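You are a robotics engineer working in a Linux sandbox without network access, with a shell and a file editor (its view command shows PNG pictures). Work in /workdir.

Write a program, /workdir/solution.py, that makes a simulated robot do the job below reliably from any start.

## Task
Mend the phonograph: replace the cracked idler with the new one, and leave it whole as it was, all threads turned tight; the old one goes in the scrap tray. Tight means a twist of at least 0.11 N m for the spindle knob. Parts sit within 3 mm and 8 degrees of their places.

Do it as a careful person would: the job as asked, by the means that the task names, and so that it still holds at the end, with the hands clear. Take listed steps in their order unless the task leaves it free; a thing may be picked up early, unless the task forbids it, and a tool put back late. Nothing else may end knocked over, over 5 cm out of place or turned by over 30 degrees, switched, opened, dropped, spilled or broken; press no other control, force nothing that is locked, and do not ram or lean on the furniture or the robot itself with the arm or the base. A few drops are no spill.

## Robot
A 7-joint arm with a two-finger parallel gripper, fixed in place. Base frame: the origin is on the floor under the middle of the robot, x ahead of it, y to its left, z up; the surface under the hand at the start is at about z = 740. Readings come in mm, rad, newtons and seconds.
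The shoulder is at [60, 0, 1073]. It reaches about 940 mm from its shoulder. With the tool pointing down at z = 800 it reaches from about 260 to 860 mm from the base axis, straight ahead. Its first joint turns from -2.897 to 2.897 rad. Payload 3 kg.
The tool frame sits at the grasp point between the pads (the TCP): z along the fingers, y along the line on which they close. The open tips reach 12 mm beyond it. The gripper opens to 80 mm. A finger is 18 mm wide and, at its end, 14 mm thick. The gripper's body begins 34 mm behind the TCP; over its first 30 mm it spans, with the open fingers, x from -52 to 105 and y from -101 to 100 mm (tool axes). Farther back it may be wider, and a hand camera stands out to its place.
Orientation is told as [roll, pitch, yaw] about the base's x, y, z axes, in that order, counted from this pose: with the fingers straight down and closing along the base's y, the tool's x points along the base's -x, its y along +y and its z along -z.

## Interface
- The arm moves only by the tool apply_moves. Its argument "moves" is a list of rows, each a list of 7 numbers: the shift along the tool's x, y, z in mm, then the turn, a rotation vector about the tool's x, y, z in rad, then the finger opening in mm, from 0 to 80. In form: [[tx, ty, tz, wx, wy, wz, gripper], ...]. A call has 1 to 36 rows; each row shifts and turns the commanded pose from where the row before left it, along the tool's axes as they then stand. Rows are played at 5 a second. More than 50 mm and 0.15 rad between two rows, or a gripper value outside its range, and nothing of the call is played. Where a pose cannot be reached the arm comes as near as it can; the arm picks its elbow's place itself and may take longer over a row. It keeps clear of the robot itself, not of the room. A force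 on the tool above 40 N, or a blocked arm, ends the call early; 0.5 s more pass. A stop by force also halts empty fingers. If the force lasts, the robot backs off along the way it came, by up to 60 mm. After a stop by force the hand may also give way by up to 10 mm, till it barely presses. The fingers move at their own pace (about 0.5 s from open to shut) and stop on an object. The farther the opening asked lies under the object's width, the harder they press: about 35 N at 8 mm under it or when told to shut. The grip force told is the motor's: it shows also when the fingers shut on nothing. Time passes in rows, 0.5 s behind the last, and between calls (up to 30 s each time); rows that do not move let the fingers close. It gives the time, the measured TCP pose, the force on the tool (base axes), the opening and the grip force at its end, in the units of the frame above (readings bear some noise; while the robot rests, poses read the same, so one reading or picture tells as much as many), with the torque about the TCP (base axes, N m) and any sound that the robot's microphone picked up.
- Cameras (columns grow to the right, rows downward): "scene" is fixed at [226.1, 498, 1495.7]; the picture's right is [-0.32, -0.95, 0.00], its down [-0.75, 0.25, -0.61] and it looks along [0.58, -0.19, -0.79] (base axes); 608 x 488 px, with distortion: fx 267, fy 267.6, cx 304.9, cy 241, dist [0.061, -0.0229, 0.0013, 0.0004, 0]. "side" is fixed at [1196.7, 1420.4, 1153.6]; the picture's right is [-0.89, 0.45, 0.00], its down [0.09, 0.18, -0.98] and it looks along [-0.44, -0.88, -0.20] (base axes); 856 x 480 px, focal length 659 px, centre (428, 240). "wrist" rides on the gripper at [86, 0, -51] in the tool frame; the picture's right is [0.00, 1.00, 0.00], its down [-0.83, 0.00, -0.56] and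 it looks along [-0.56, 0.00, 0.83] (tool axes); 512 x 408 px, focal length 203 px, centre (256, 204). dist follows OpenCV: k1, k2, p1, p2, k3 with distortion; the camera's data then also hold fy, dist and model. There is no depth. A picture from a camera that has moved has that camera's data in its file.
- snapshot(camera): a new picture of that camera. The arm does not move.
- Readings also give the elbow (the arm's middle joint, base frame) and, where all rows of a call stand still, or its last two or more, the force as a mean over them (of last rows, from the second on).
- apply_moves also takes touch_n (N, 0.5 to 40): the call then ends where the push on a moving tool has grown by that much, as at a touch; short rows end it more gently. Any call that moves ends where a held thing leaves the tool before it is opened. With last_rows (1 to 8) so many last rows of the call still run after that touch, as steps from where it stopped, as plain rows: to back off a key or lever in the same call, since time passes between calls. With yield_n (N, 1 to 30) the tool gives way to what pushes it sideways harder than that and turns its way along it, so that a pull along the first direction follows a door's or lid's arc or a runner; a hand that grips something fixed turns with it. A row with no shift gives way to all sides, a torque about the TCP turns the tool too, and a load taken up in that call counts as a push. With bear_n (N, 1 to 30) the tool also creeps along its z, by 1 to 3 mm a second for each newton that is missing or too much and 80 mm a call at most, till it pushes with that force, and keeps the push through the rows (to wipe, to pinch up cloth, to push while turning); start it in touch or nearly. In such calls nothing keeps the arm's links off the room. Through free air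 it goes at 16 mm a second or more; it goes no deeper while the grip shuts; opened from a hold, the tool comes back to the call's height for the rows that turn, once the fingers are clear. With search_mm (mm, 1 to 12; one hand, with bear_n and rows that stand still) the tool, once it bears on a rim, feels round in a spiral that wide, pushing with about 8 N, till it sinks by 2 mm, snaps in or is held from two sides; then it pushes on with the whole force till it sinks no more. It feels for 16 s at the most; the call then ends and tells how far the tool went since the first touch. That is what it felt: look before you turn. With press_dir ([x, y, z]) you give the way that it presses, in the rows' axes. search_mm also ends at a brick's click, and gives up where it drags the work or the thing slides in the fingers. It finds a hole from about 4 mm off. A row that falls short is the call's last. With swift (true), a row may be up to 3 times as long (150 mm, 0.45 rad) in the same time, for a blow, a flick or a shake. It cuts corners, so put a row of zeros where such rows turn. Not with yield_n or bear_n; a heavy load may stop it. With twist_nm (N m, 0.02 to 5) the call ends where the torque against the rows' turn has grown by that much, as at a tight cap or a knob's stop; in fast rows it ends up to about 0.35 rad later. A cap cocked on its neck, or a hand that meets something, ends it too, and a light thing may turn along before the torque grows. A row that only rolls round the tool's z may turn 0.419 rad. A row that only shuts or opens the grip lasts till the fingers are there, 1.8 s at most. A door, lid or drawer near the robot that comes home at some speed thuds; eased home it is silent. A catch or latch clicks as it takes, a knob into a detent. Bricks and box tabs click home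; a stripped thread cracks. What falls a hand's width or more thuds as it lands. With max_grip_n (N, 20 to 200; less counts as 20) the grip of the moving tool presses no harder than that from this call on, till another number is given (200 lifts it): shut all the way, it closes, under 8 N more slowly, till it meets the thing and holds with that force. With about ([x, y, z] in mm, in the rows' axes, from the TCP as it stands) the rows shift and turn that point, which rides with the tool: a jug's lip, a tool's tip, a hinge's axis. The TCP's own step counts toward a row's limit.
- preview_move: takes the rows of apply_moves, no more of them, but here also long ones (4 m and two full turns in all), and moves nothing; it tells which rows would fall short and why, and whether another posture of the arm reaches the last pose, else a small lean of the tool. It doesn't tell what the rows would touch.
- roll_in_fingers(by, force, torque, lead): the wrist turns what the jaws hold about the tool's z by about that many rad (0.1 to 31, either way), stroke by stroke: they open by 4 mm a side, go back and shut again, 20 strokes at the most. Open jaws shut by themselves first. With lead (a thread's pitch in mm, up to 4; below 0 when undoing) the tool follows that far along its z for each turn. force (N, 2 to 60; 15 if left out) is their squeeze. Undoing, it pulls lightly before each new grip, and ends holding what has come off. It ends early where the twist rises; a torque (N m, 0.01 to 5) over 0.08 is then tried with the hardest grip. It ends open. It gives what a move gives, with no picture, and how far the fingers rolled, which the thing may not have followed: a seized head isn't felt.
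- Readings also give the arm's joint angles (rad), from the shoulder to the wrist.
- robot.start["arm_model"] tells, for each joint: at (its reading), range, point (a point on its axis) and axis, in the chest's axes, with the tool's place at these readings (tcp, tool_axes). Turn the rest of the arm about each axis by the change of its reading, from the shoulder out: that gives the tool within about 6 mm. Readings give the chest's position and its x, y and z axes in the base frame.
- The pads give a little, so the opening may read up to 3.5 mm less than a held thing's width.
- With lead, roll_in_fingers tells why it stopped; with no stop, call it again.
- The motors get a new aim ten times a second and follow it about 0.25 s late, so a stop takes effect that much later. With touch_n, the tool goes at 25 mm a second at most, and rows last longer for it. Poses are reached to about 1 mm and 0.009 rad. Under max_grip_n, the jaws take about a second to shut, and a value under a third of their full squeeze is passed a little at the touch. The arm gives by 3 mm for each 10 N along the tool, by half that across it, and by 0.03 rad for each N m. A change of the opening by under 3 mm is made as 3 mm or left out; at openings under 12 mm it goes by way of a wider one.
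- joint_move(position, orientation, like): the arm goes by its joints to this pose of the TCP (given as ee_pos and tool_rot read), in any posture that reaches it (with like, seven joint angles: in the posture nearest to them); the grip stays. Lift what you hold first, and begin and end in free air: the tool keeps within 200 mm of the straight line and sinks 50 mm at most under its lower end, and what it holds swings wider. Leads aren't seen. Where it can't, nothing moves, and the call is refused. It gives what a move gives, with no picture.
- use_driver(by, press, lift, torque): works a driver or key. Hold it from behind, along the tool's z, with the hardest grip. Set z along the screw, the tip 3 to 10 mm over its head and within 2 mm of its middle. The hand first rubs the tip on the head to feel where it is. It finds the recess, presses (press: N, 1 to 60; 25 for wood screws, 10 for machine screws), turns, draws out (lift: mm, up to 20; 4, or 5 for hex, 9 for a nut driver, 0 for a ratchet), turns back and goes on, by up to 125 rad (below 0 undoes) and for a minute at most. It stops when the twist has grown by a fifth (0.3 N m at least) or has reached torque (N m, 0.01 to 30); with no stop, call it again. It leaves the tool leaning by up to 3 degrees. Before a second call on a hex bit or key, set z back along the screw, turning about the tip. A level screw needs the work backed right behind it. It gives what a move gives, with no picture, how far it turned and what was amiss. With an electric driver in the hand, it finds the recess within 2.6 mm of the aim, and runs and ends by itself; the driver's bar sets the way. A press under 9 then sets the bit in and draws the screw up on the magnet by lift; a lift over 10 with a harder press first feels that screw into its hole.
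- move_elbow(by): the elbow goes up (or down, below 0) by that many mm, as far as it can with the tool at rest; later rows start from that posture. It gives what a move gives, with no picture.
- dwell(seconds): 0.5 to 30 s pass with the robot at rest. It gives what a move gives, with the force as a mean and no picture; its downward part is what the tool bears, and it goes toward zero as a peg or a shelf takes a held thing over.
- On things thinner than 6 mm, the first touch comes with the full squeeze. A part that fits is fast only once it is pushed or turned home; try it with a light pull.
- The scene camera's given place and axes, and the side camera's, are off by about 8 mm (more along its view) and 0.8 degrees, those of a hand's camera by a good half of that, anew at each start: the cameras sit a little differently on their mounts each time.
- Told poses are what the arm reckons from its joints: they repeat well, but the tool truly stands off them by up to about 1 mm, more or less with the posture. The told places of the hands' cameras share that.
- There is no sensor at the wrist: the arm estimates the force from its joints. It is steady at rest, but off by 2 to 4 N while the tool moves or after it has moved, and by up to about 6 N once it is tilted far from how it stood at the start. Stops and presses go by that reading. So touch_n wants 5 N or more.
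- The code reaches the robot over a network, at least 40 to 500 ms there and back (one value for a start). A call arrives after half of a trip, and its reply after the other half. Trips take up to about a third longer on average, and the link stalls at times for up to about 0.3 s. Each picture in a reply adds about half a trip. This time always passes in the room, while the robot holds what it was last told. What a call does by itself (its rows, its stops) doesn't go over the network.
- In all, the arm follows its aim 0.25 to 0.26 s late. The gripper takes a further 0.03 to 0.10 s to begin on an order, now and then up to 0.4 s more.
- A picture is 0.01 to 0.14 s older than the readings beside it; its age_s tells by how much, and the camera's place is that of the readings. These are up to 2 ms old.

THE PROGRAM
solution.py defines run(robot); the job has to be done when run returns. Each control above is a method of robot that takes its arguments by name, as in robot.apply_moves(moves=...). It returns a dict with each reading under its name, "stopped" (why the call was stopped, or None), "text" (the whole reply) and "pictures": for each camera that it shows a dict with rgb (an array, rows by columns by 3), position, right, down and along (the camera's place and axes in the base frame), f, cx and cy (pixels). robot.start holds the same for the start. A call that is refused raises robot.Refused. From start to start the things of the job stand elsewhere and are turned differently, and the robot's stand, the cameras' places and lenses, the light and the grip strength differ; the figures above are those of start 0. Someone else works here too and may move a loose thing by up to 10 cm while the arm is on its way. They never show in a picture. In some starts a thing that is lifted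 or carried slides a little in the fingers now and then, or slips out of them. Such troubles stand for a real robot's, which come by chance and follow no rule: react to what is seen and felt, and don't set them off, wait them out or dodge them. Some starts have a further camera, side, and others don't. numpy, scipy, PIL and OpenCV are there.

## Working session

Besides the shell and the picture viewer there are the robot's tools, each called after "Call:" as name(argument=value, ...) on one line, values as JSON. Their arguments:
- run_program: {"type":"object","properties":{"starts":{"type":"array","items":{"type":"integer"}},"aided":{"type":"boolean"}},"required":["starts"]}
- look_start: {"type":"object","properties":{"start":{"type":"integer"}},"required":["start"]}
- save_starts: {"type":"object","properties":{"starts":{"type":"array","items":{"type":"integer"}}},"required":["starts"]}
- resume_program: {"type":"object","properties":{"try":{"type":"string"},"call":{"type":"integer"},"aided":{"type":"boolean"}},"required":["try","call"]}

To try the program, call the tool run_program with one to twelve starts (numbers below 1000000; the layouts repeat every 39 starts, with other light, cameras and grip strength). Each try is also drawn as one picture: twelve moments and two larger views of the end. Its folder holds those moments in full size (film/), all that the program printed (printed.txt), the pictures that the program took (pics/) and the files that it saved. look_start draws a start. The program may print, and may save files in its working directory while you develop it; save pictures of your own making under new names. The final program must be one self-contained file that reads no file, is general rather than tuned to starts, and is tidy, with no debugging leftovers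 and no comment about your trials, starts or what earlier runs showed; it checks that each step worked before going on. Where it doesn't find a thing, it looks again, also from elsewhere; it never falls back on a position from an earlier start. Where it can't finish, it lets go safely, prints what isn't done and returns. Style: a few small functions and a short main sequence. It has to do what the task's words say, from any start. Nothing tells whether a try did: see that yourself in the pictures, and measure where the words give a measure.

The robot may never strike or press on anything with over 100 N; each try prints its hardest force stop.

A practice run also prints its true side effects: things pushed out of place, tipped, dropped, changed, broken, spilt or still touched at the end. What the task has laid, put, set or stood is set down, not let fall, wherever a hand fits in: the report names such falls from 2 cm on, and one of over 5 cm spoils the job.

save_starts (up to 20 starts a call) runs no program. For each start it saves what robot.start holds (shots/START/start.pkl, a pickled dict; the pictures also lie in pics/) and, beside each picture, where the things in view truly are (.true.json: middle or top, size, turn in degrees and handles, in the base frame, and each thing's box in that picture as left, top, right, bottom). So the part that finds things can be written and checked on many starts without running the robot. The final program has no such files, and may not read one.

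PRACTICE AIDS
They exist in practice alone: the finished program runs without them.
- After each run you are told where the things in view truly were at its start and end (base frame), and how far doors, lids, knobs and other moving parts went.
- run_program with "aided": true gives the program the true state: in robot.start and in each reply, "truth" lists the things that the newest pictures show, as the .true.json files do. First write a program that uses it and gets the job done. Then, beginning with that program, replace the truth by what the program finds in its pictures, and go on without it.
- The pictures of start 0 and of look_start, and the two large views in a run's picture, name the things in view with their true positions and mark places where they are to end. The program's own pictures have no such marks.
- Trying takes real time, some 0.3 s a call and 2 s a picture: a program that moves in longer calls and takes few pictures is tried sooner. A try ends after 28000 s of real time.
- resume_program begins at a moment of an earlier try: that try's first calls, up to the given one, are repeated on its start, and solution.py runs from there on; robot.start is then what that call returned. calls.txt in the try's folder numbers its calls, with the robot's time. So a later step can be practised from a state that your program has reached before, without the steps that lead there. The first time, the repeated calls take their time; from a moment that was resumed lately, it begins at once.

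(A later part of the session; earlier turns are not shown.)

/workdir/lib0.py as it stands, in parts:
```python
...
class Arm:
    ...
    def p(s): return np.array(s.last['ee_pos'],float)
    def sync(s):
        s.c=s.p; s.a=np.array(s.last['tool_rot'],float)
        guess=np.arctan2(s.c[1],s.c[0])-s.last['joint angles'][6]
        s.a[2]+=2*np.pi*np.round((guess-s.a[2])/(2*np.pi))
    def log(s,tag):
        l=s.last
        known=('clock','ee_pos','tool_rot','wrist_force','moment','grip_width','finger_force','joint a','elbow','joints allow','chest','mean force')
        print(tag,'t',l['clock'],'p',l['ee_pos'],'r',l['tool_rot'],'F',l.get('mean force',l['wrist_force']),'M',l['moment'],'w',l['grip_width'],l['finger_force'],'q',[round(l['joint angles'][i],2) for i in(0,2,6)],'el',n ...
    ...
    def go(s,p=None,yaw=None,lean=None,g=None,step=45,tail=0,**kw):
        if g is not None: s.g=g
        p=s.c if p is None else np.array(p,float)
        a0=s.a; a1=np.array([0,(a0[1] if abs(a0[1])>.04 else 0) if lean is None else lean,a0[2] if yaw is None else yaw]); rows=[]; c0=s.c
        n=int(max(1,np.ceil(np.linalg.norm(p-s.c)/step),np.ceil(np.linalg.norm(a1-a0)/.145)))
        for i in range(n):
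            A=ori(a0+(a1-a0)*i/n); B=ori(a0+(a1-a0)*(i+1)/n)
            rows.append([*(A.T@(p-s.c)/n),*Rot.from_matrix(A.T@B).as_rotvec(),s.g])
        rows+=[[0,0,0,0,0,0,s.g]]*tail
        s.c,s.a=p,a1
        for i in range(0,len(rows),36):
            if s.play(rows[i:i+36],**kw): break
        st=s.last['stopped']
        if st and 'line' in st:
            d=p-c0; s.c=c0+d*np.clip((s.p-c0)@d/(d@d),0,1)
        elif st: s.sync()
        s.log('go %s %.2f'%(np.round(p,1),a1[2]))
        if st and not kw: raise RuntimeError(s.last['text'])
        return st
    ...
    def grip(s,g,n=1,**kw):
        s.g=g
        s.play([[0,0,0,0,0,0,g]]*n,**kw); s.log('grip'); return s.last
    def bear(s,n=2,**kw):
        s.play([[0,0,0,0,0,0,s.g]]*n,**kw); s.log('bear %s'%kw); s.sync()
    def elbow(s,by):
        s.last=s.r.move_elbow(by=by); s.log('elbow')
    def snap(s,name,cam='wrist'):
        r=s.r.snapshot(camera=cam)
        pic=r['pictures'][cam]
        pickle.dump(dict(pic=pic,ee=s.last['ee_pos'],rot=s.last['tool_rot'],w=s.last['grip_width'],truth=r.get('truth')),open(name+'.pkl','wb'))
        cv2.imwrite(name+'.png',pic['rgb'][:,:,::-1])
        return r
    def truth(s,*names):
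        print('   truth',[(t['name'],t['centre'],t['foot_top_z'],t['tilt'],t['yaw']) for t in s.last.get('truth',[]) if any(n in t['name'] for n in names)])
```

```bash
cd /workdir && cat solution.py | sed -n '/^def run/,$p' && cat cal0.py && cat tab.py && cat mont.py && cat crop.py && tail -50 runs/009_start0/calls.txt
```

```text
def run(robot):
    a=Arm(robot); a.g=60
    Y=np.radians(200); P=np.array([666.3,289.0,0])
    a.go([690.3,557.8,800],np.radians(222),0.38)
    a.snap('c2')
    a.go([690.3,557.8,780])
    a.go(np.array([690.3,557.8,751.5])+[-np.cos(np.radians(42))*4,-np.sin(np.radians(42))*4,13],step=5,touch_n=8)
    a.snap('c3')
    a.grip(0)
    a.go(a.c+100*Z)
    a.snap('c4'); a.truth('new')
    D=np.array([580,190,0])
    a.go(D+865*Z,np.radians(184))
    a.go(D+820*Z)
    a.go(D+795*Z,step=4,touch_n=5)
    a.grip(58)
    a.go(D+[4,0,835],lean=0)
    a.snap('c5'); a.truth('new')
    t=[t for t in a.last['truth'] if t['name']=='new idler'][0]
    D=np.array(t['centre'])*[1,1,0]+[-0.6,0.9,0]
    a.go(D+802.5*Z,step=10,tail=1)
    a.snap('c6')
    a.grip(0)
    a.go(D+862*Z)
    a.go(P+862*Z,Y)
    a.go(P+835*Z)
    a.snap('c7'); a.truth('new')
    for dx,dy in ((0,0),(1,0),(0,1),(-1.5,0),(0,-2),(2.5,0)):
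        a.go(P+[dx,dy,826])
        a.go(P+[dx,dy,803],step=4,touch_n=6)
        a.go(a.c*[1,1,0]+826*Z)
    a.go(P+[2,2,826])
    a.go(P+[2,2,803],step=4,touch_n=6)
    a.bear(bear_n=10,search_mm=4)
    a.snap('c8'); a.truth('idler')
from cam import *
fs=['runs/003_start0/k0','runs/003_start0/k1','runs/004_start0/k0','runs/004_start0/k10','runs/004_start0/k11','runs/004_start0/k12','runs/006_start0/a0','runs/006_start0/a3','runs/005_start0/a2','runs/005_start0/a8']
P=[load(f)['pic'] for f in fs]
Z=823.
x=np.array([0,0,0,0,0,0,628,243,84.])
for w in (14,8,4,3,2.5):
    E=[]
    for p in P:
        c=Cam(p,x[:6]); g=np.log(c.rgb.astype(np.float32).mean(2)+10)*60
        if w>5:
            m=(cv2.GaussianBlur(c.rgb.mean(2).astype(np.float32),(0,0),1)>95).astype(np.float32)*100; g=m
        E.append(edges(c,[*x[6:8],Z],x[8],w,1,chan=g))
    def res(x):
        o=[]
        for p,e in zip(P,E):
            c=Cam(p,x[:6]); q=c.onz(e,Z); o.append((np.linalg.norm(q[:,:2]-x[6:8],axis=1)-x[8]))
        return np.concatenate(o+[x[:3]/5,x[3:6]/0.008])
    r=least_squares(res,x,loss='soft_l1',f_scale=w/8,x_scale=[1,1,1,.01,.01,.01,1,1,1]); x=r.x
    print(w,np.round(x[:3],2),np.round(np.degrees(x[3:6]),2),np.round(x[6:],2),np.median(abs(r.fun)))
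np.save('fix0.npy',x[:6])
fix=x[:6]
def C(f): return Cam(load('runs/'+f)['pic'],fix)
def fit(c,c0,r0,sign=0,ws=(5,3,2),fz=True,fr=False):
    y=np.array([*c0,r0],float)
    for w in ws:
        e=edges(c,y[:3],y[3],w,sign)
        def r2(y):
            q=c.onz(e,c0[2] if fz else y[2]); return np.linalg.norm(q[:,:2]-y[:2],axis=1)-(r0 if fr else y[3])
        r=least_squares(r2,y,loss='cauchy',f_scale=.3); y=r.x
    return np.round(y,2),round(np.median(abs(r.fun)),2)
print('knob',fit(C('003_start0/k0'),[628,243.5,852],14,-1),fit(C('003_start0/k1'),[628,243.5,852],14,-1))
print('hub',fit(C('006_start0/a3'),[628,243.5,836],19,-1),fit(C('005_start0/a2'),[628,243.5,836],19,-1))
print('idler hub',fit(C('003_start0/i0'),[667,485,758],14,-1),fit(C('003_start0/i1'),[667,485,758],14,-1))
print('old hub',fit(C('006_start0/a8'),[667,288,802],14,1),fit(C('006_start0/a9'),[667,288,802],14,1))
print('collar',fit(C('006_start0/a8'),[628,243.5,793],12,1),fit(C('006_start0/a9'),[628,243.5,793],12,1))
a8,a9=C('006_start0/a8'),C('006_start0/a9')
print('shaft',tri([a8,a9],[(160+738/6-.5,120+366/6-.5),(205+(1442-960)/6-.5,120+622/6-.5)]))
print('spindle tip',tri([a8,a9],[(160+122/6-.5,120+492/6-.5),(205+(1748-960)/6-.5,120+472/6-.5)]))
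print('cap',tri([a8,a9],[(160+676/6-.5,120+614/6-.5),(205+(1238-960)/6-.5,120+650/6-.5)]))
# overlay of guessed tonearm
k0=C('003_start0/k0'); t=C('005_start0/a8'); i0=C('003_start0/i0')
s=1.8
def cf(P):
    a=np.radians(4); R=np.array([[np.cos(a),np.sin(a)],[-np.sin(a),np.cos(a)]]); return np.round([*(R@(P[:2]-[627.5,244])),P[2]],1)
print('pivot top',cf(tri([k0,t],[(759/s,131/s),(347/s,(845-734)/s)])))
print('tail',cf(tri([k0,t],[(772/s,57/s),(274/s,(837-734)/s)])))
print('bend',cf(tri([k0,t,i0],[(692/s,328/s),(612/s,(870-734)/s),(216/s,(1080-734)/s)])))
print('head end',cf(tri([k0,t,i0],[(647/s,391/s),(716/s,(928-734)/s),(229/s,(1173-734)/s)])))
print('head start',cf(tri([k0,t,i0],[(667/s,360/s),(665/s,(897-734)/s),(225/s,(1125-734)/s)])))
print('deck corner -x-y',cf(k0.onz(np.array((269/s,101/s)),789)),'-x+y',cf(k0.onz(np.array((798/s,48/s)),789)),'+x-y',cf(k0.onz(np.array((360/s,396/s)),789)),'+x+y',cf(i0.onz(np.array((367/s,(1138-734)/s)),789)))
print('post',cf(np.array([667,288.3,0])))
l=C('003_start0/leaf0'); w=Cam(pickle.load(open('shots/0/start.pkl','rb'))['pictures']['wrist'],fix)
print('leaflet top',w.onz(np.array([[157,57],[511,57]]),1005),'foot',w.onz(np.array([[235,157]]),745),'pillar',w.onz(np.array([[106,157],[70,70]]),740))
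import json,pickle,glob,os
for s in range(39):
    st=pickle.load(open(f'shots/{s}/start.pkl','rb'))
    T={}
    for f in glob.glob(f'shots/{s}/pics/*.true.json'):
        for t in json.load(open(f))['things']: T[t['name']]=t
    g=lambda k:(([int(v) for v in T[k].get('centre',T[k].get('top'))],int(T[k].get('yaw',0))) if k in T else None)
    print(s,[int(v) for v in st['ee_pos']],st['chest position'],len(st['pictures']),'pl',g('phonograph platter'),'id',g('new idler'),'tr',g('scrap tray'),'lf',g('phonograph leaflet'),[k for k in T if k not in('phonograph platter','new idler','scrap tray','phonograph leaflet','phonograph case','spindle knob','project board')])
import sys,cv2,numpy as np
out=sys.argv[1]; cols=int(sys.argv[2]); sc=float(sys.argv[3]); fs=sys.argv[4:]
ims=[cv2.resize(cv2.imread(f),None,fx=sc,fy=sc,interpolation=cv2.INTER_CUBIC if sc>1 else cv2.INTER_AREA) for f in fs]
h=max(i.shape[0] for i in ims); w=max(i.shape[1] for i in ims)
ims=[cv2.copyMakeBorder(i,0,h-i.shape[0],0,w-i.shape[1],0) for i in ims]
while len(ims)%cols: ims.append(ims[0]*0)
cv2.imwrite(out,np.vstack([np.hstack(ims[i:i+cols]) for i in range(0,len(ims),cols)]))
import sys,cv2,numpy as np
out=sys.argv[1]; cols=int(sys.argv[2]); sc=float(sys.argv[3]); x0,y0,x1,y1=map(int,sys.argv[4].split(',')); fs=sys.argv[5:]
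ims=[]
for f in fs:
    i=cv2.resize(cv2.imread(f)[y0:y1,x0:x1],None,fx=sc,fy=sc,interpolation=cv2.INTER_CUBIC)
    cv2.putText(i,f.split('/')[-1][:-4],(4,16),0,.55,(255,0,255),2); ims.append(i)
while len(ims)%cols: ims.append(ims[0]*0)
cv2.imwrite(out,np.vstack([np.hstack(ims[i:i+cols]) for i in range(0,len(ims),cols)]))
93 278.7 s apply_moves
94 280.7 s apply_moves
95 281.8 s apply_moves
96 282.9 s apply_moves
97 284.4 s apply_moves
98 284.7 s snapshot
99 285.9 s apply_moves
100 287.3 s apply_moves
101 287.5 s snapshot
102 288.7 s apply_moves
103 290.3 s apply_moves
104 290.5 s snapshot
105 292.2 s apply_moves
106 293.7 s apply_moves
107 293.9 s snapshot
108 296.8 s apply_moves
109 297.7 s apply_moves
110 299.8 s apply_moves
111 301.0 s apply_moves
112 302.3 s apply_moves
113 302.6 s snapshot
114 304.4 s apply_moves
115 304.6 s snapshot
116 306.3 s apply_moves
117 307.6 s apply_moves
118 309.0 s apply_moves
119 309.9 s apply_moves
120 310.1 s snapshot
121 311.2 s apply_moves
122 313.6 s apply_moves
123 314.5 s apply_moves
124 315.4 s apply_moves
125 316.9 s apply_moves
126 317.8 s apply_moves
127 318.8 s apply_moves
128 320.7 s apply_moves
129 321.6 s apply_moves
130 322.5 s apply_moves
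131 324.4 s apply_moves
132 325.5 s apply_moves
133 326.4 s apply_moves
134 327.9 s apply_moves
135 328.9 s apply_moves
136 329.8 s apply_moves
137 331.2 s apply_moves
138 332.1 s apply_moves
139 333.1 s apply_moves
140 334.5 s apply_moves
141 339.3 s apply_moves
142 339.5 s snapshot
```

```bash
cd /workdir && ls runs/00*/ | head -150; python3 mont.py /tmp/m1.png 3 1.0 runs/003_start0/k0.png runs/003_start0/i0.png runs/006_start0/a3.png runs/006_start0/a8.png runs/009_start0/c5.png runs/009_start0/c8.png
```

```text
runs/003_start0/:
calls.txt
film
film.png
i0.pkl
i0.png
i1.pkl
i1.png
k0.pkl
k0.png
k1.pkl
k1.png
leaf0.pkl
leaf0.png
leaf1.pkl
leaf1.png
leaf2.pkl
leaf2.png
leaf3.pkl
leaf3.png
leaf4.pkl
leaf4.png
pics
printed.txt
solution.py

runs/004_start0/:
calls.txt
film
film.png
k0.pkl
k0.png
k10.pkl
k10.png
k11.pkl
k11.png
k12.pkl
k12.png
pics
printed.txt
solution.py

runs/005_start0/:
a0.pkl
a0.png
a1.pkl
a1.png
a2.pkl
a2.png
a3.pkl
a3.png
a4.pkl
a4.png
a5.pkl
a5.png
a5s.pkl
a5s.png
a6.pkl
a6.png
a7.pkl
a7.png
a8.pkl
a8.png
a9.pkl
a9.png
a9s.pkl
a9s.png
calls.txt
film
film.png
pics
printed.txt
solution.py

runs/006_start0/:
a0.pkl
a0.png
a1.pkl
a1.png
a3.pkl
a3.png
a4.pkl
a4.png
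a5.pkl
a5.png
a5s.pkl
a5s.png
a6.pkl
a6.png
a7.pkl
a7.png
a8.pkl
a8.png
a9.pkl
a9.png
a9s.pkl
a9s.png
calls.txt
film
film.png
pics
printed.txt
solution.py

runs/007_start0/:
b0.pkl
b0.png
b1.pkl
b1.png
b2.pkl
b2.png
b3.pkl
b3.png
b4.pkl
b4.png
b5.pkl
b5.png
b6.pkl
b6.png
b7.pkl
b7.png
b8.pkl
b8.png
b9.pkl
b9.png
calls.txt
film
film.png
pics
printed.txt
solution.py

runs/008_start0/:
c0.pkl
c0.png
c0s.pkl
c0s.png
c1.pkl
c1.png
c2.pkl
c2.png
c3.pkl
c3.png
c3s.pkl
c3s.png
c4.pkl
c4.png
c5.pkl
c5.png
calls.txt
```

View /tmp/m1.png

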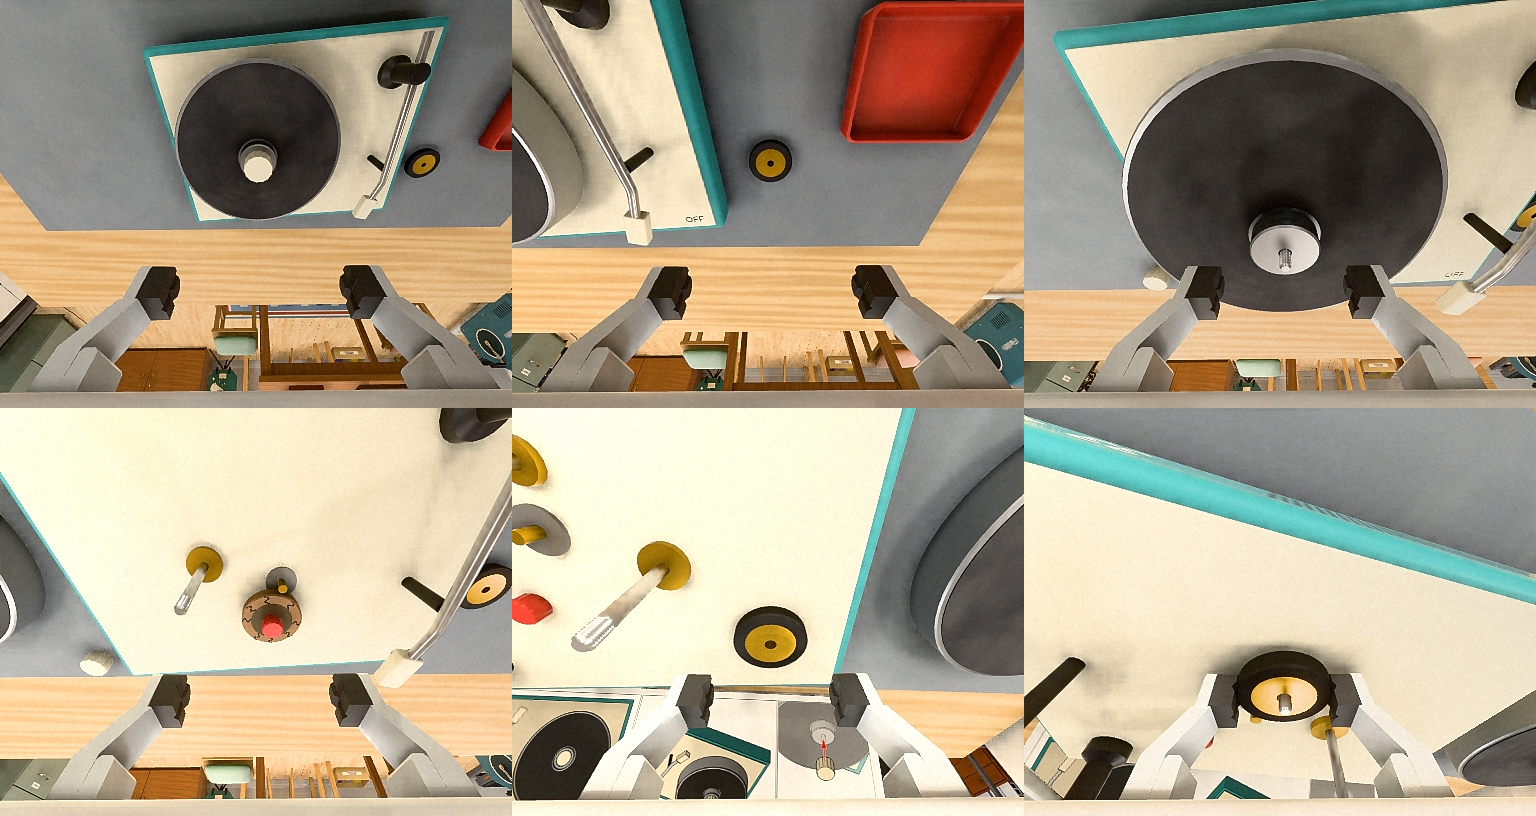

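```bash
cd /workdir && tail -12 runs/009_start0/printed.txt | cut -c1-400; cat runs/006_start0/solution.py | sed -n '/^def run/,$p'; cat > t.py <<'EOF'
def run(robot):
    a=Arm(robot); a.g=0
    P=np.array([666.0,289.4,0]); S=np.array([627.3,244.2,0])
    a.grip(58)
    a.go(P+870*Z)
    a.snap('d0'); a.truth('cap','idler')
    C=np.array([600.4,319.9,0])
    t=[t for t in a.last['truth'] if 'cap' in t['name']]
    if t: C=np.array(t[0]['centre'])*[1,1,0]+[-0.6,0.9,0]
    a.go(C+870*Z,np.radians(150),g=36)
    a.go(C+825*Z)
    a.snap('d1'); a.truth('cap','idler')
    a.go(C+803*Z,step=8,touch_n=8)
    a.snap('d2')
    a.grip(0)
    a.snap('d3')
    a.go(C+862*Z)
    a.go(P+862*Z,np.radians(200))
    a.go(P+830*Z)
    a.snap('d4'); a.truth('cap','idler')
    a.go(P+810*Z,step=3,touch_n=5)
    a.snap('d5'); a.truth('cap','idler')
    a.bear(bear_n=20,n=10)
    a.snap('d6'); a.truth('cap','idler')
    a.grip(30)
    a.go(P+850*Z)
    a.snap('d7'); a.truth('cap','idler')
    a.go(P+900*Z)
    a.go([630,0,900],0.0,g=70)
    a.elbow(100)
    a.snap('d8'); a.truth('platter')
    t=[t for t in a.last['truth'] if 'platter' in t['name']][0]
    D=np.array(t['centre'])*[1,1,0]+[-0.6,0.9,0]
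    a.go(D+820*Z)
    a.snap('d9')
    a.go(D+795*Z,step=10,touch_n=8)
    a.grip(0)
    a.go(D+905*Z)
    a.snap('e0')
    a.go(S+905*Z)
    a.snap('e1'); a.truth('platter')
    a.go(S+835*Z,step=5,touch_n=6)
    a.snap('e2'); a.truth('platter')
EOF
cat lib0.py t.py > solution.py
```

```text
go [664.8 289.  803. ] 3.49 t 324.4 p [665.7, 289.5, 805.8] r [0.004, 0.003, -2.793] F [2.9, 2.2, 2.5] M [-0.29, 0.06, 0.03] w 42.0 35.6 q [0.13, 0.36, -2.82] el [ 330   63 1245] 
go [664.8 289.  826. ] 3.49 t 325.5 p [664.7, 289.4, 826.3] r [0.003, 0.0, -2.795] F [-1.4, 1.7, -1.0] M [-0.27, -0.09, -0.08] w 42.0 35.0 q [0.11, 0.38, -2.82] el [ 323   60 1256] 
go [666.3 287.  826. ] 3.49 t 326.4 p [666.7, 287.4, 826.7] r [0.003, 0.0, -2.795] F [-0.7, 0.9, -1.1] M [-0.23, 0.02, 0.1] w 42.0 35.5 q [0.11, 0.38, -2.83] el [ 324   60 1256] 
go [666.3 287.  803. ] 3.49 t 327.9 p [666.7, 287.5, 821.8] r [0.003, 0.0, -2.795] F [-1.4, -0.8, -0.2] M [-0.06, 0.06, 0.07] w 42.0 35.0 q [0.11, 0.37, -2.82] el [ 326   60 1253] ['stopped in row 4: TOUCH']
go [666.3 287.  826. ] 3.49 t 328.9 p [666.6, 287.4, 825.6] r [0.003, 0.0, -2.795] F [-0.8, 0.9, -1.5] M [-0.17, 0.04, -0.06] w 42.0 35.1 q [0.11, 0.38, -2.83] el [ 324   59 1255] 
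go [668.8 289.  826. ] 3.49 t 329.8 p [668.4, 289.3, 825.3] r [0.003, 0.0, -2.795] F [-0.8, 0.9, -1.6] M [-0.23, -0.01, 0.04] w 42.0 35.1 q [0.11, 0.38, -2.83] el [ 326   61 1253] 
go [668.8 289.  803. ] 3.49 t 331.2 p [668.3, 289.2, 821.5] r [0.003, 0.0, -2.795] F [-1.5, 1.3, -0.2] M [-0.3, -0.05, 0.08] w 42.0 34.8 q [0.11, 0.38, -2.82] el [ 327   61 1251] ['stopped in row 3: TOUCH']
go [668.8 289.  826. ] 3.49 t 332.1 p [668.2, 289.3, 825.5] r [0.003, 0.0, -2.795] F [-0.7, 1.3, -1.6] M [-0.21, 0.16, -0.09] w 42.0 34.5 q [0.11, 0.38, -2.82] el [ 325   60 1254] 
go [668.3 291.  826. ] 3.49 t 333.1 p [668.0, 291.6, 825.1] r [0.003, 0.0, -2.795] F [0.3, 2.2, -0.9] M [-0.39, 0.01, 0.13] w 42.0 34.9 q [0.12, 0.38, -2.82] el [ 326   61 1253] 
go [668.3 291.  803. ] 3.49 t 334.5 p [668.1, 291.5, 821.8] r [0.003, 0.0, -2.795] F [-2.6, 0.2, 5.1] M [-0.25, 0.06, 0.17] w 42.0 35.4 q [0.12, 0.38, -2.82] el [ 327   61 1251] ['stopped in row 3: TOUCH']
bear {'bear_n': 10, 'search_mm': 4} t 339.3 p [665.8, 289.7, 805.5] r [0.003, 0.0, -2.795] F [-1.42, 1.06, 6.09] M [-0.37, -0.16, -0.09] w 42.0 35.1 q [0.12, 0.37, -2.81] el [ 331   62 1244] ['the tool went since the first touch: [-2.4, -1.7, -16.0]', 'stopped in row 2: it sank and bears again, or is held from two sides; the commanded pose is now the measured one']
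   truth [('new idler', [666.0, 288.0, 797.0], [793.0, 802.0], 0, 63.0), ('idler cap', [601.0, 319.0, 794.0], [789.0, 799.0], 0, 94.0), ('cracked idler', [603.0, 607.0, 757.0], [753.0, 762.0], 0, 109.0)]
def run(robot):
    a=Arm(robot)
    a.last=robot.dwell(seconds=0.5); a.sync()
    a.g=18
    a.go(a.c+[0,0,40],step=10)
    a.go([628,243,910],0)
    a.last=robot.move_elbow(by=100); a.log('elbow'); print(a.last['text'])
    a.snap('a0')
    a.go([760,90,900])
    a.go([760,90,785])
    a.go([760,90,760],step=4,touch_n=5)
    print(a.last['text'])
    a.snap('a1')
    a.grip(50)
    a.go([760,90,900])
    a.go([628,243,860],g=60)
    a.snap('a3')
    a.go([628,243,815],step=4,touch_n=5)
    a.go(a.c+[0,0,3])
    a.snap('a4')
    a.grip(0)
    p=a.c
    a.go(p+[0,0,20],step=5,tail=2)
    a.go(p+[0,0,80],step=10,tail=2)
    a.snap('a5'); a.snap('a5s','side')
    a.go([630,0,p[2]+80])
    a.go([630,0,805])
    a.go([630,0,770],step=4,touch_n=6)
    a.grip(70)
    a.snap('a6')
    a.go([630,0,900])
    a.go([628,260,920])
    a.snap('a7')
    a.go([660,280,870])
    a.snap('a8')
    a.go([660,280,870],1.57)
    a.snap('a9'); a.snap('a9s','side')
    print(a.last['truth'])
```

Call:
resume_program(try="009_start0", call=141, aided=true)

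```text
start 0: the program crashed; ended at 377 s after 30 calls; force stops 0; side effects: none; picture: runs/010_start0/film.png
truly, at the start (base frame, mm): phonograph case middle [630.0, 284.0, 797.0], turned 94.0 degrees; new idler middle [667.0, 485.0, 753.0], turned 90.0 degrees; phonograph platter middle [628.0, 243.0, 814.0], turned 94.0 degrees; spindle knob middle [628.0, 243.0, 844.0], turned 94.0 degrees; scrap tray top [597.0, 605.0, 753.0], turned 90.0 degrees; phonograph leaflet middle [372.0, 275.0, 873.0], turned 90.0 degrees; project board middle [637.0, 275.0, 744.0], turned 90.0 degrees
truly, at the end (base frame, mm): phonograph case middle [630.0, 284.0, 797.0], turned 94.0 degrees; new idler middle [667.0, 288.0, 797.0], turned 63.0 degrees; phonograph platter middle [631.0, -1.0, 770.0], turned 95.0 degrees; idler cap middle [667.0, 288.0, 808.0], turned 145.0 degrees; spindle knob middle [760.0, 90.0, 757.0], turned -83.0 degrees; cracked idler middle [603.0, 607.0, 757.0], turned 109.0 degrees; scrap tray top [597.0, 605.0, 753.0], turned 90.0 degrees; project board middle [637.0, 275.0, 744.0], turned 90.0 degrees; phonograph leaflet middle [363.0, 273.0, 873.0], turned 89.0 degrees
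 289.4 900. ] 3.49 t 363.6 p [666.1, 289.2, 890.2] r [-0.005, -0.003, -2.789] F [-1.0, 2.1, -1.9] M [-0.31, 0.1, 0.0] w 30.0 0.1 q [0.05, 0.46, -2.85] el [ 305   49 1283] 
go [630.   0. 900.] 0.00 t 369.4 p [631.3, -0.3, 891.1] r [0.0, 0.002, 0.002] F [-0.1, 1.2, -1.8] M [-0.17, 0.25, 0.03] w 69.9 0.1 q [0.16, -0.17, -0.06] el [ 239   16 1346] 
elbow t 370.4 p [631.3, -0.5, 891.2] r [-0.002, 0.002, 0.005] F [0.0, -0.3, -1.3] M [-0.13, 0.25, 0.11] w 69.9 0.2 q [0.16, -0.17, -0.06] el [ 239   16 1346] ['out of reach, approached as far as the arm can: row 1']
   truth [('phonograph platter', [630.0, -1.0, 770.0], [749.0, 792.0], 0, 94.0)]
go [ 6.294e+02 -1.000e-01  8.200e+02] 0.00 t 372.0 p [629.9, -0.7, 810.7] r [0.0, 0.004, 0.005] F [-0.8, 2.2, -0.5] M [-0.42, -0.08, -0.07] w 69.9 0.1 q [0.17, -0.17, -0.12] el [ 282   25 1311] 
go [ 6.294e+02 -1.000e-01  7.950e+02] 0.00 t 374.3 p [630.0, -0.3, 791.5] r [0.0, 0.004, 0.005] F [-2.6, 0.8, -1.4] M [-0.18, -0.16, -0.02] w 69.9 0.0 q [0.17, -0.15, -0.13] el [ 293   26 1301] ['stopped in row 3: TOUCH']
grip t 375.9 p [629.7, -0.7, 791.8] r [0.0, 0.002, 0.005] F [-2.79, 2.41, -0.96] M [-0.24, -0.1, 0.02] w 37.6 34.7 q [0.17, -0.15, -0.13] el [ 292   26 1301] 
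go [ 6.294e+02 -1.000e-01  9.050e+02] 0.00 t 377.3 p [631.0, -0.3, 899.8] r [0.0, 0.002, 0.007] F [-0.3, 2.3, 0.4] M [-0.3, 0.14, 0.01] w 0.0 26.7 q [0.2, -0.2, -0.07] el [ 234   18 1349] ['stopped in row 3: the held thing left the tool; the commanded pose is now the measured one']
Traceback (most recent call last):
  File "solution.py", line 99, in run
    a.go(D+905*Z)
    ~~~~^^^^^^^^^
  File "solution.py", line 40, in go
    if st and not kw: raise RuntimeError(s.last['text'])
                      ^^^^^^^^^^^^^^^^^^^^^^^^^^^^^^^^^^
RuntimeError: clock: 377.3
ee_pos: [631.0, -0.3, 899.8]
tool_rot: [0.0, 0.002, 0.007]
wrist_force: [-0.3, 2.3, 0.4]
moment: [-0.3, 0.14, 0.01]
grip_width: 0.0
finger_force: 26.7
joint angles: [0.199, 0.314, -0.201, 2.14, 0.096, 0.7, -0.073]
elbow: [234.0, 17.8, 1348.8]
joints allow a turn about the tool's z of: [2.793, -4.189]
chest position: [0.1, -0.1, 1073.0]
chest axes: [[1.0, 0.0, 0.0], [0.0, 1.0, 0.0], [0.0, 0.0, 1.0]]
stopped in row 3: the held thing left the tool; the commanded pose is now the measured one
```

```bash
cd /workdir; head -32 runs/010_start0/printed.txt | cut -c1-420; cd runs/010_start0; python3 ../../mont.py /tmp/m1.png 3 1.0 d1.png d2.png d3.png d4.png d5.png d6.png d7.png d8.png d9.png
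```

```text
grip t 340.4 p [665.7, 289.8, 805.5] r [0.004, 0.0, -2.794] F [-1.01, 2.08, -0.95] M [-0.39, -0.12, -0.1] w 57.9 0.1 q [0.12, 0.37, -2.81] el [ 331   62 1244] 
go [666.  289.4 870. ] 3.49 t 341.6 p [666.5, 289.1, 869.4] r [0.005, 0.0, -2.794] F [0.1, 0.8, -2.1] M [-0.05, 0.14, 0.07] w 57.9 0.0 q [0.08, 0.42, -2.83] el [ 311   54 1275] 
   truth [('new idler', [666.0, 288.0, 797.0], [793.0, 802.0], 0, 63.0), ('idler cap', [601.0, 319.0, 794.0], [789.0, 799.0], 0, 94.0), ('cracked idler', [603.0, 607.0, 757.0], [753.0, 762.0], 0, 109.0)]
go [600.4 319.9 870. ] 2.62 t 344.1 p [600.6, 320.3, 869.5] r [-0.007, 0.005, 2.618] F [-0.4, 1.7, -0.2] M [-0.34, -0.01, -0.05] w 35.9 0.0 q [0.25, 0.3, -1.94] el [ 273   79 1308] 
go [600.4 319.9 825. ] 2.62 t 345.1 p [600.3, 320.5, 824.2] r [-0.002, 0.0, 2.622] F [0.4, 1.5, -2.0] M [-0.2, 0.08, 0.07] w 35.9 0.1 q [0.26, 0.28, -1.92] el [ 292   86 1286] 
   truth [('new idler', [666.0, 288.0, 797.0], [793.0, 802.0], 0, 63.0), ('idler cap', [601.0, 319.0, 794.0], [789.0, 799.0], 0, 94.0), ('cracked idler', [603.0, 607.0, 757.0], [753.0, 762.0], 0, 109.0)]
go [600.4 319.9 803. ] 2.62 t 347.0 p [600.8, 319.8, 802.7] r [-0.004, 0.002, 2.622] F [-0.3, 2.5, -0.1] M [-0.42, 0.11, 0.14] w 35.9 0.0 q [0.27, 0.27, -1.91] el [ 301   90 1275] 
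grip t 348.5 p [600.6, 319.7, 802.8] r [-0.004, 0.0, 2.622] F [-0.29, 2.58, -0.22] M [-0.44, 0.09, 0.14] w 14.0 34.9 q [0.27, 0.27, -1.91] el [ 301   90 1275] 
go [600.4 319.9 862. ] 2.62 t 349.9 p [600.2, 319.8, 861.4] r [-0.002, 0.0, 2.622] F [-1.1, 1.3, -1.7] M [-0.21, -0.03, -0.04] w 14.0 35.1 q [0.24, 0.31, -1.93] el [ 277   79 1304] 
go [666.  289.4 862. ] 3.49 t 352.1 p [666.0, 289.7, 862.0] r [0.0, 0.003, -2.794] F [-1.7, 0.5, -1.7] M [-0.21, -0.01, 0.06] w 14.0 34.7 q [0.08, 0.42, -2.83] el [ 313   53 1272] 
go [666.  289.4 830. ] 3.49 t 353.1 p [666.1, 289.7, 829.8] r [0.002, 0.005, -2.796] F [-1.5, 1.0, 0.4] M [-0.27, -0.05, 0.06] w 14.0 35.3 q [0.09, 0.4, -2.81] el [ 324   57 1257] 
   truth [('new idler', [666.0, 288.0, 797.0], [793.0, 802.0], 0, 63.0), ('idler cap', [667.0, 288.0, 821.0], [816.0, 827.0], 0, 143.0), ('cracked idler', [603.0, 607.0, 757.0], [753.0, 762.0], 0, 109.0)]
go [666.  289.4 810. ] 3.49 t 355.7 p [666.8, 289.8, 817.5] r [0.0, 0.005, -2.796] F [-1.5, -0.2, 2.3] M [-0.16, 0.08, -0.06] w 14.0 34.7 q [0.1, 0.39, -2.81] el [ 329   58 1249] ['stopped in row 7: TOUCH']
   truth [('new idler', [666.0, 288.0, 797.0], [793.0, 802.0], 0, 63.0), ('idler cap', [667.0, 288.0, 809.0], [804.0, 814.0], 0, 143.0), ('cracked idler', [603.0, 607.0, 757.0], [753.0, 762.0], 0, 109.0)]
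bear {'bear_n': 20} t 358.8 p [666.4, 289.7, 816.4] r [0.0, 0.007, -2.796] F [-7.18, -2.83, 18.02] M [-0.17, 0.34, -0.1] w 14.0 35.0 q [0.1, 0.39, -2.8] el [ 329   58 1249] ['heard: snap']
   truth [('new idler', [667.0, 288.0, 797.0], [793.0, 802.0], 0, 63.0), ('idler cap', [667.0, 288.0, 808.0], [802.0, 813.0], 0, 144.0), ('cracked idler', [603.0, 607.0, 757.0], [753.0, 762.0], 0, 109.0)]
grip t 361.1 p [666.5, 289.7, 816.4] r [0.0, 0.005, -2.798] F [0.44, 0.56, -0.04] M [-0.22, 0.06, 0.0] w 30.0 0.1 q [0.1, 0.39, -2.81] el [ 329   58 1249] 
go [666.  289.4 850. ] 3.49 t 362.1 p [665.8, 288.9, 841.2] r [-0.005, -0.003, -2.789] F [0.0, 1.7, -2.5] M [-0.26, 0.04, 0.05] w 30.0 0.1 q [0.07, 0.42, -2.83] el [ 321   53 1261] 
   truth [('new idler', [666.0, 288.0, 797.0], [793.0, 802.0], 0, 63.0), ('idler cap', [667.0, 288.0, 808.0], [802.0, 813.0], 0, 145.0), ('cracked idler', [603.0, 607.0, 757.0], [753.0, 762.0], 0, 109.0)]
go [666.  289.4 900. ] 3.49 t 363.6 p [666.1, 289.2, 890.2] r [-0.005, -0.003, -2.789] F [-1.0, 2.1, -1.9] M [-0.31, 0.1, 0.0] w 30.0 0.1 q [0.05, 0.46, -2.85] el [ 305   49 1283] 
go [630.   0. 900.] 0.00 t 369.4 p [631.3, -0.3, 891.1] r [0.0, 0.002, 0.002] F [-0.1, 1.2, -1.8] M [-0.17, 0.25, 0.03] w 69.9 0.1 q [0.16, -0.17, -0.06] el [ 239   16 1346] 
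elbow t 370.4 p [631.3, -0.5, 891.2] r [-0.002, 0.002, 0.005] F [0.0, -0.3, -1.3] M [-0.13, 0.25, 0.11] w 69.9 0.2 q [0.16, -0.17, -0.06] el [ 239   16 1346] ['out of reach, approached as far as the arm can: row 1']
   truth [('phonograph platter', [630.0, -1.0, 770.0], [749.0, 792.0], 0, 94.0)]
go [ 6.294e+02 -1.000e-01  8.200e+02] 0.00 t 372.0 p [629.9, -0.7, 810.7] r [0.0, 0.004, 0.005] F [-0.8, 2.2, -0.5] M [-0.42, -0.08, -0.07] w 69.9 0.1 q [0.17, -0.17, -0.12] el [ 282   25 1311] 
go [ 6.294e+02 -1.000e-01  7.950e+02] 0.00 t 374.3 p [630.0, -0.3, 791.5] r [0.0, 0.004, 0.005] F [-2.6, 0.8, -1.4] M [-0.18, -0.16, -0.02] w 69.9 0.0 q [0.17, -0.15, -0.13] el [ 293   26 1301] ['stopped in row 3: TOUCH']
grip t 375.9 p [629.7, -0.7, 791.8] r [0.0, 0.002, 0.005] F [-2.79, 2.41, -0.96] M [-0.24, -0.1, 0.02] w 37.6 34.7 q [0.17, -0.15, -0.13] el [ 292   26 1301] 
go [ 6.294e+02 -1.000e-01  9.050e+02] 0.00 t 377.3 p [631.0, -0.3, 899.8] r [0.0, 0.002, 0.007] F [-0.3, 2.3, 0.4] M [-0.3, 0.14, 0.01] w 0.0 26.7 q [0.2, -0.2, -0.07] el [ 234   18 1349] ['stopped in row 3: the held thing left the tool; the commanded pose is now the measured one']
Traceback (most recent call last):
```

View /tmp/m1.png

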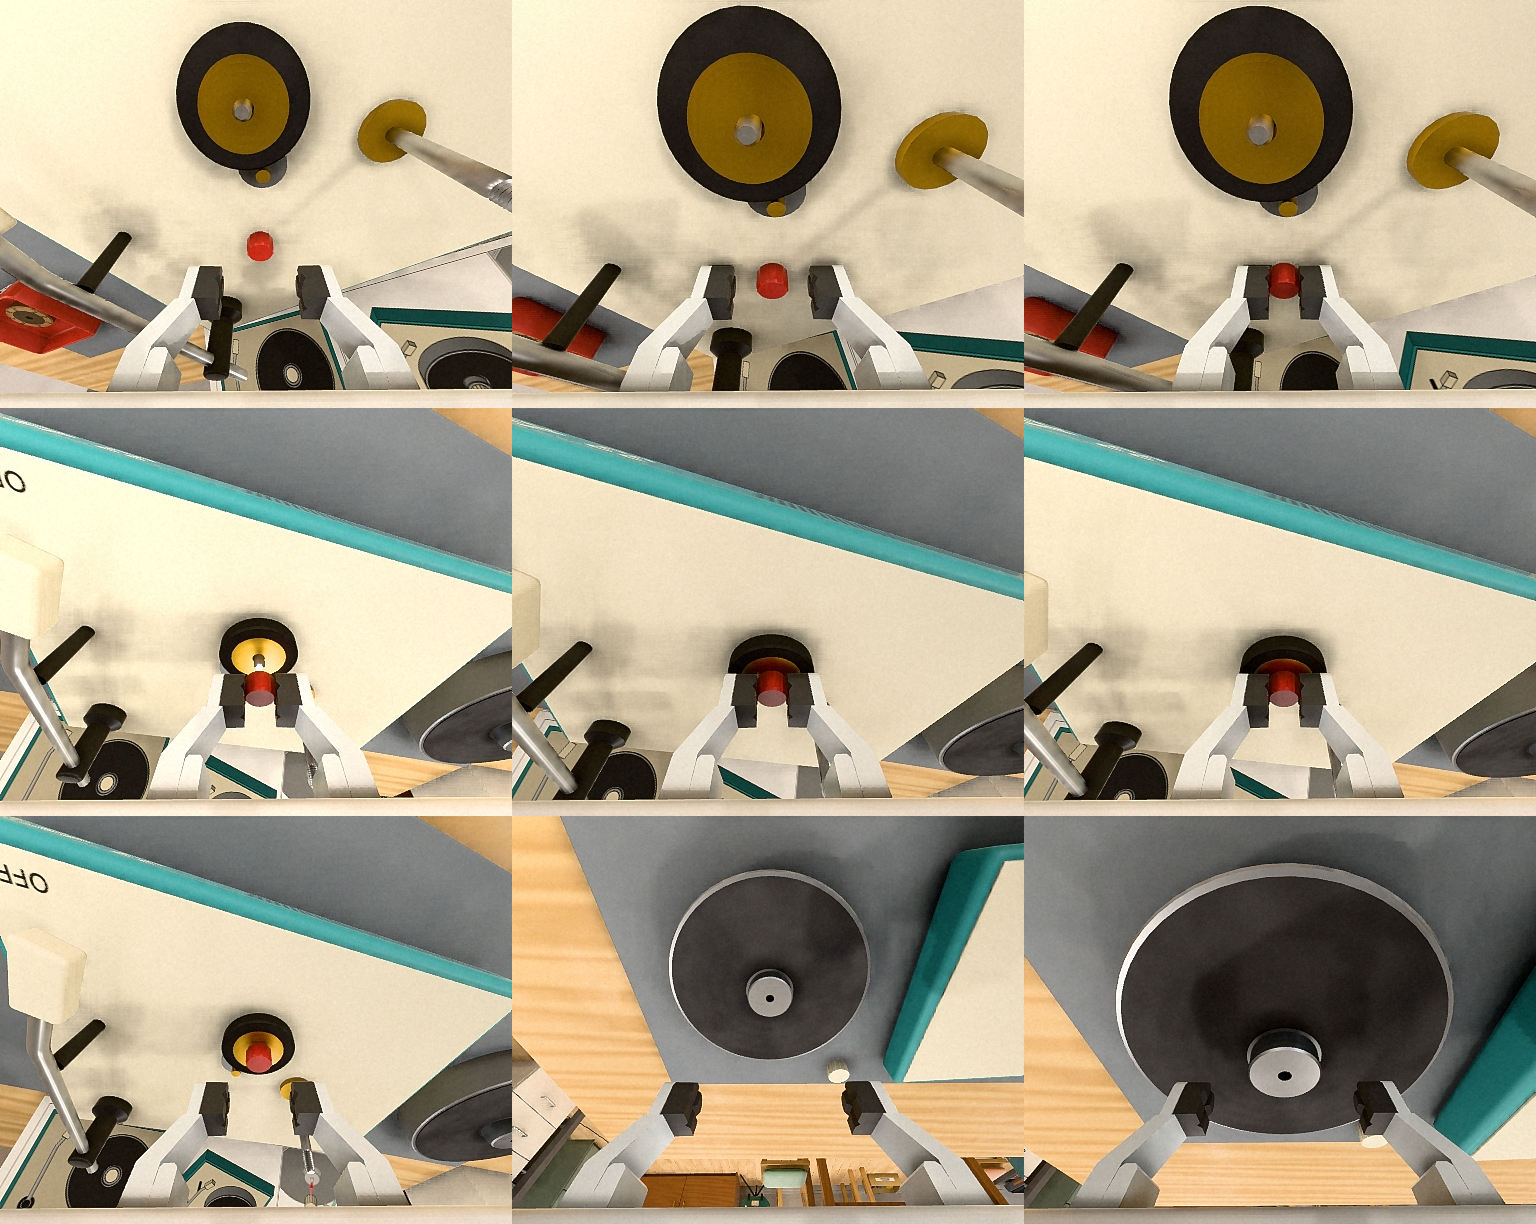

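```bash
cd /workdir && tail -12 runs/010_start0/calls.txt; ls runs/010_start0/film
```

```text
160 361.1 s apply_moves
161 362.1 s apply_moves
162 362.4 s snapshot
163 363.6 s apply_moves
164 369.4 s apply_moves
165 370.4 s move_elbow
166 370.6 s snapshot
167 372.0 s apply_moves
168 372.2 s snapshot
169 374.3 s apply_moves
170 375.9 s apply_moves
171 377.3 s apply_moves
00_285s.png
01_300s.png
02_300s.png
03_317s.png
04_317s.png
05_335s.png
06_335s.png
07_353s.png
08_353s.png
09_372s.png
10_372s.png
11_377s.png
```

View /workdir/runs/010_start0/film.png

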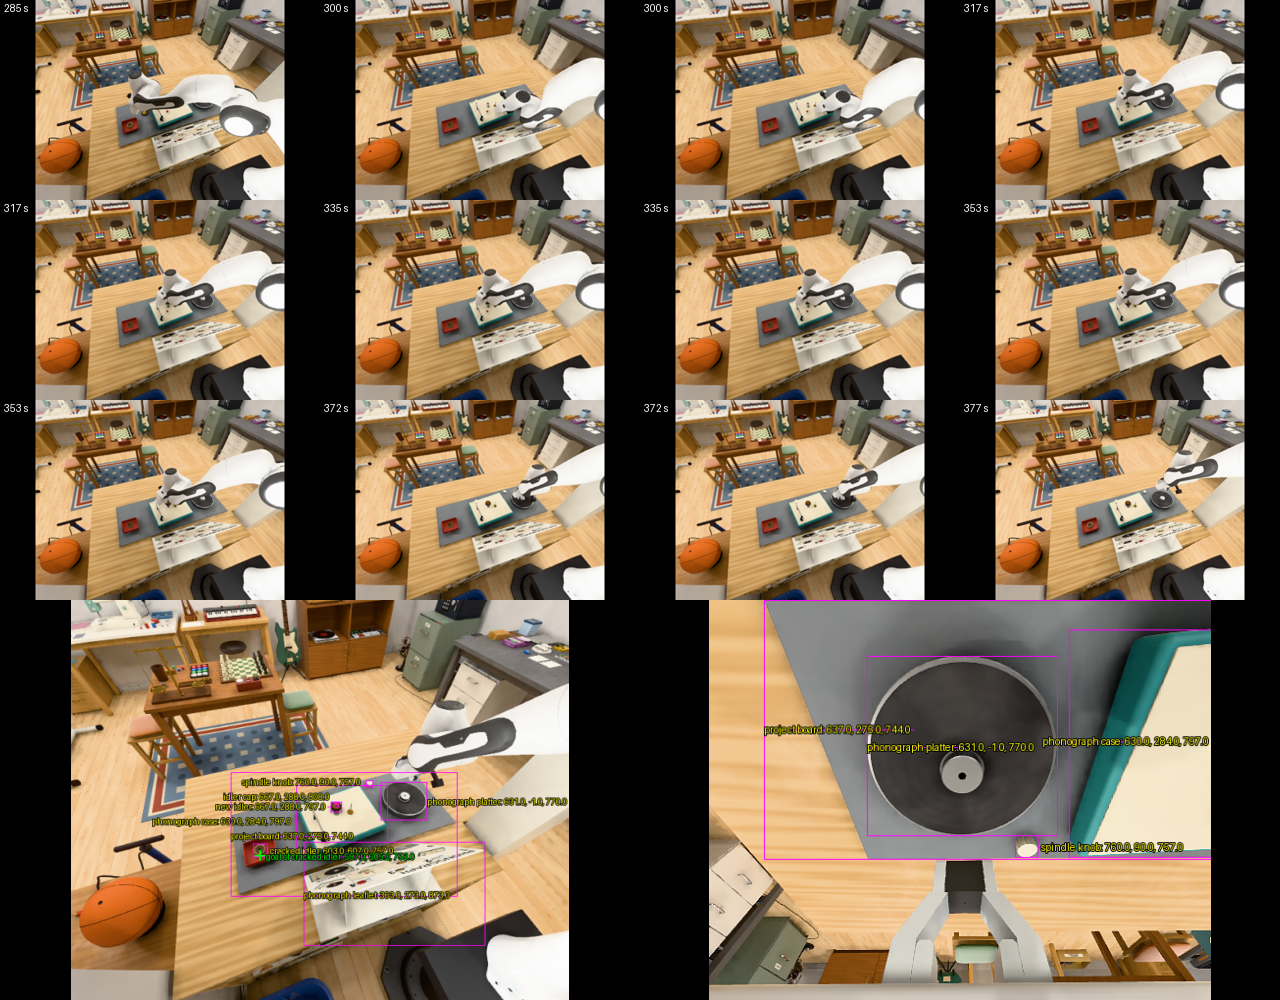

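```bash
cd /workdir && python3 - <<'EOF'
s=open('lib0.py').read()
s=s.replace("""        elif st: s.sync()
        s.log('go""","""        elif st: s.sync()
        elif np.linalg.norm(s.p-s.c)>3 and not kw: print('resync',s.p-s.c); s.c=s.p
        s.log('go""").replace("if st and not kw: raise","if st and not kw and 'left the tool' not in st: raise")
open('lib0.py','w').write(s)
EOF
cat > t.py <<'EOF'
def run(robot):
    a=Arm(robot); a.g=0
    P=np.array([666.0,289.4,0]); S=np.array([627.3,244.2,0])
    D=np.array([629.7,-0.7,0])
    for i in range(3):
        for z in (800,810,830,860,905):
            if a.go(D+z*Z,step=10): break
        else: break
        a.snap('x%d'%i); a.truth('platter')
        t=[t for t in a.last['truth'] if 'platter' in t['name']][0]
        D=np.array(t['centre'])*[1,1,0]+[-0.6,0.9,0]
        a.go(D+830*Z,g=70); a.go(D+794*Z); a.grip(0)
    a.snap('e0')
    a.go(S+905*Z,step=25)
    a.snap('e1'); a.truth('platter')
    if a.go(S+835*Z,step=5,touch_n=6) and a.p[2]>845:
        a.bear(bear_n=10,search_mm=4)
    a.snap('e2'); a.truth('platter')
    a.grip(60)
    a.go(a.c+60*Z)
    a.snap('e3'); a.truth('platter')
    K=np.array([759.4,90.9,0])
    a.go(K+900*Z)
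    a.go(K+790*Z)
    a.snap('e4'); a.truth('knob')
    a.go(K+764*Z,step=10)
    a.grip(0)
    a.go(K+790*Z,step=10)
    a.go(K+890*Z,step=25)
    a.go(S+890*Z,step=25)
    a.snap('e5'); a.truth('knob')
    a.go(S+845*Z,step=4,touch_n=5)
    a.snap('e6'); a.truth('knob')
EOF
cat lib0.py t.py > solution.py
```

```text
(no output)
```

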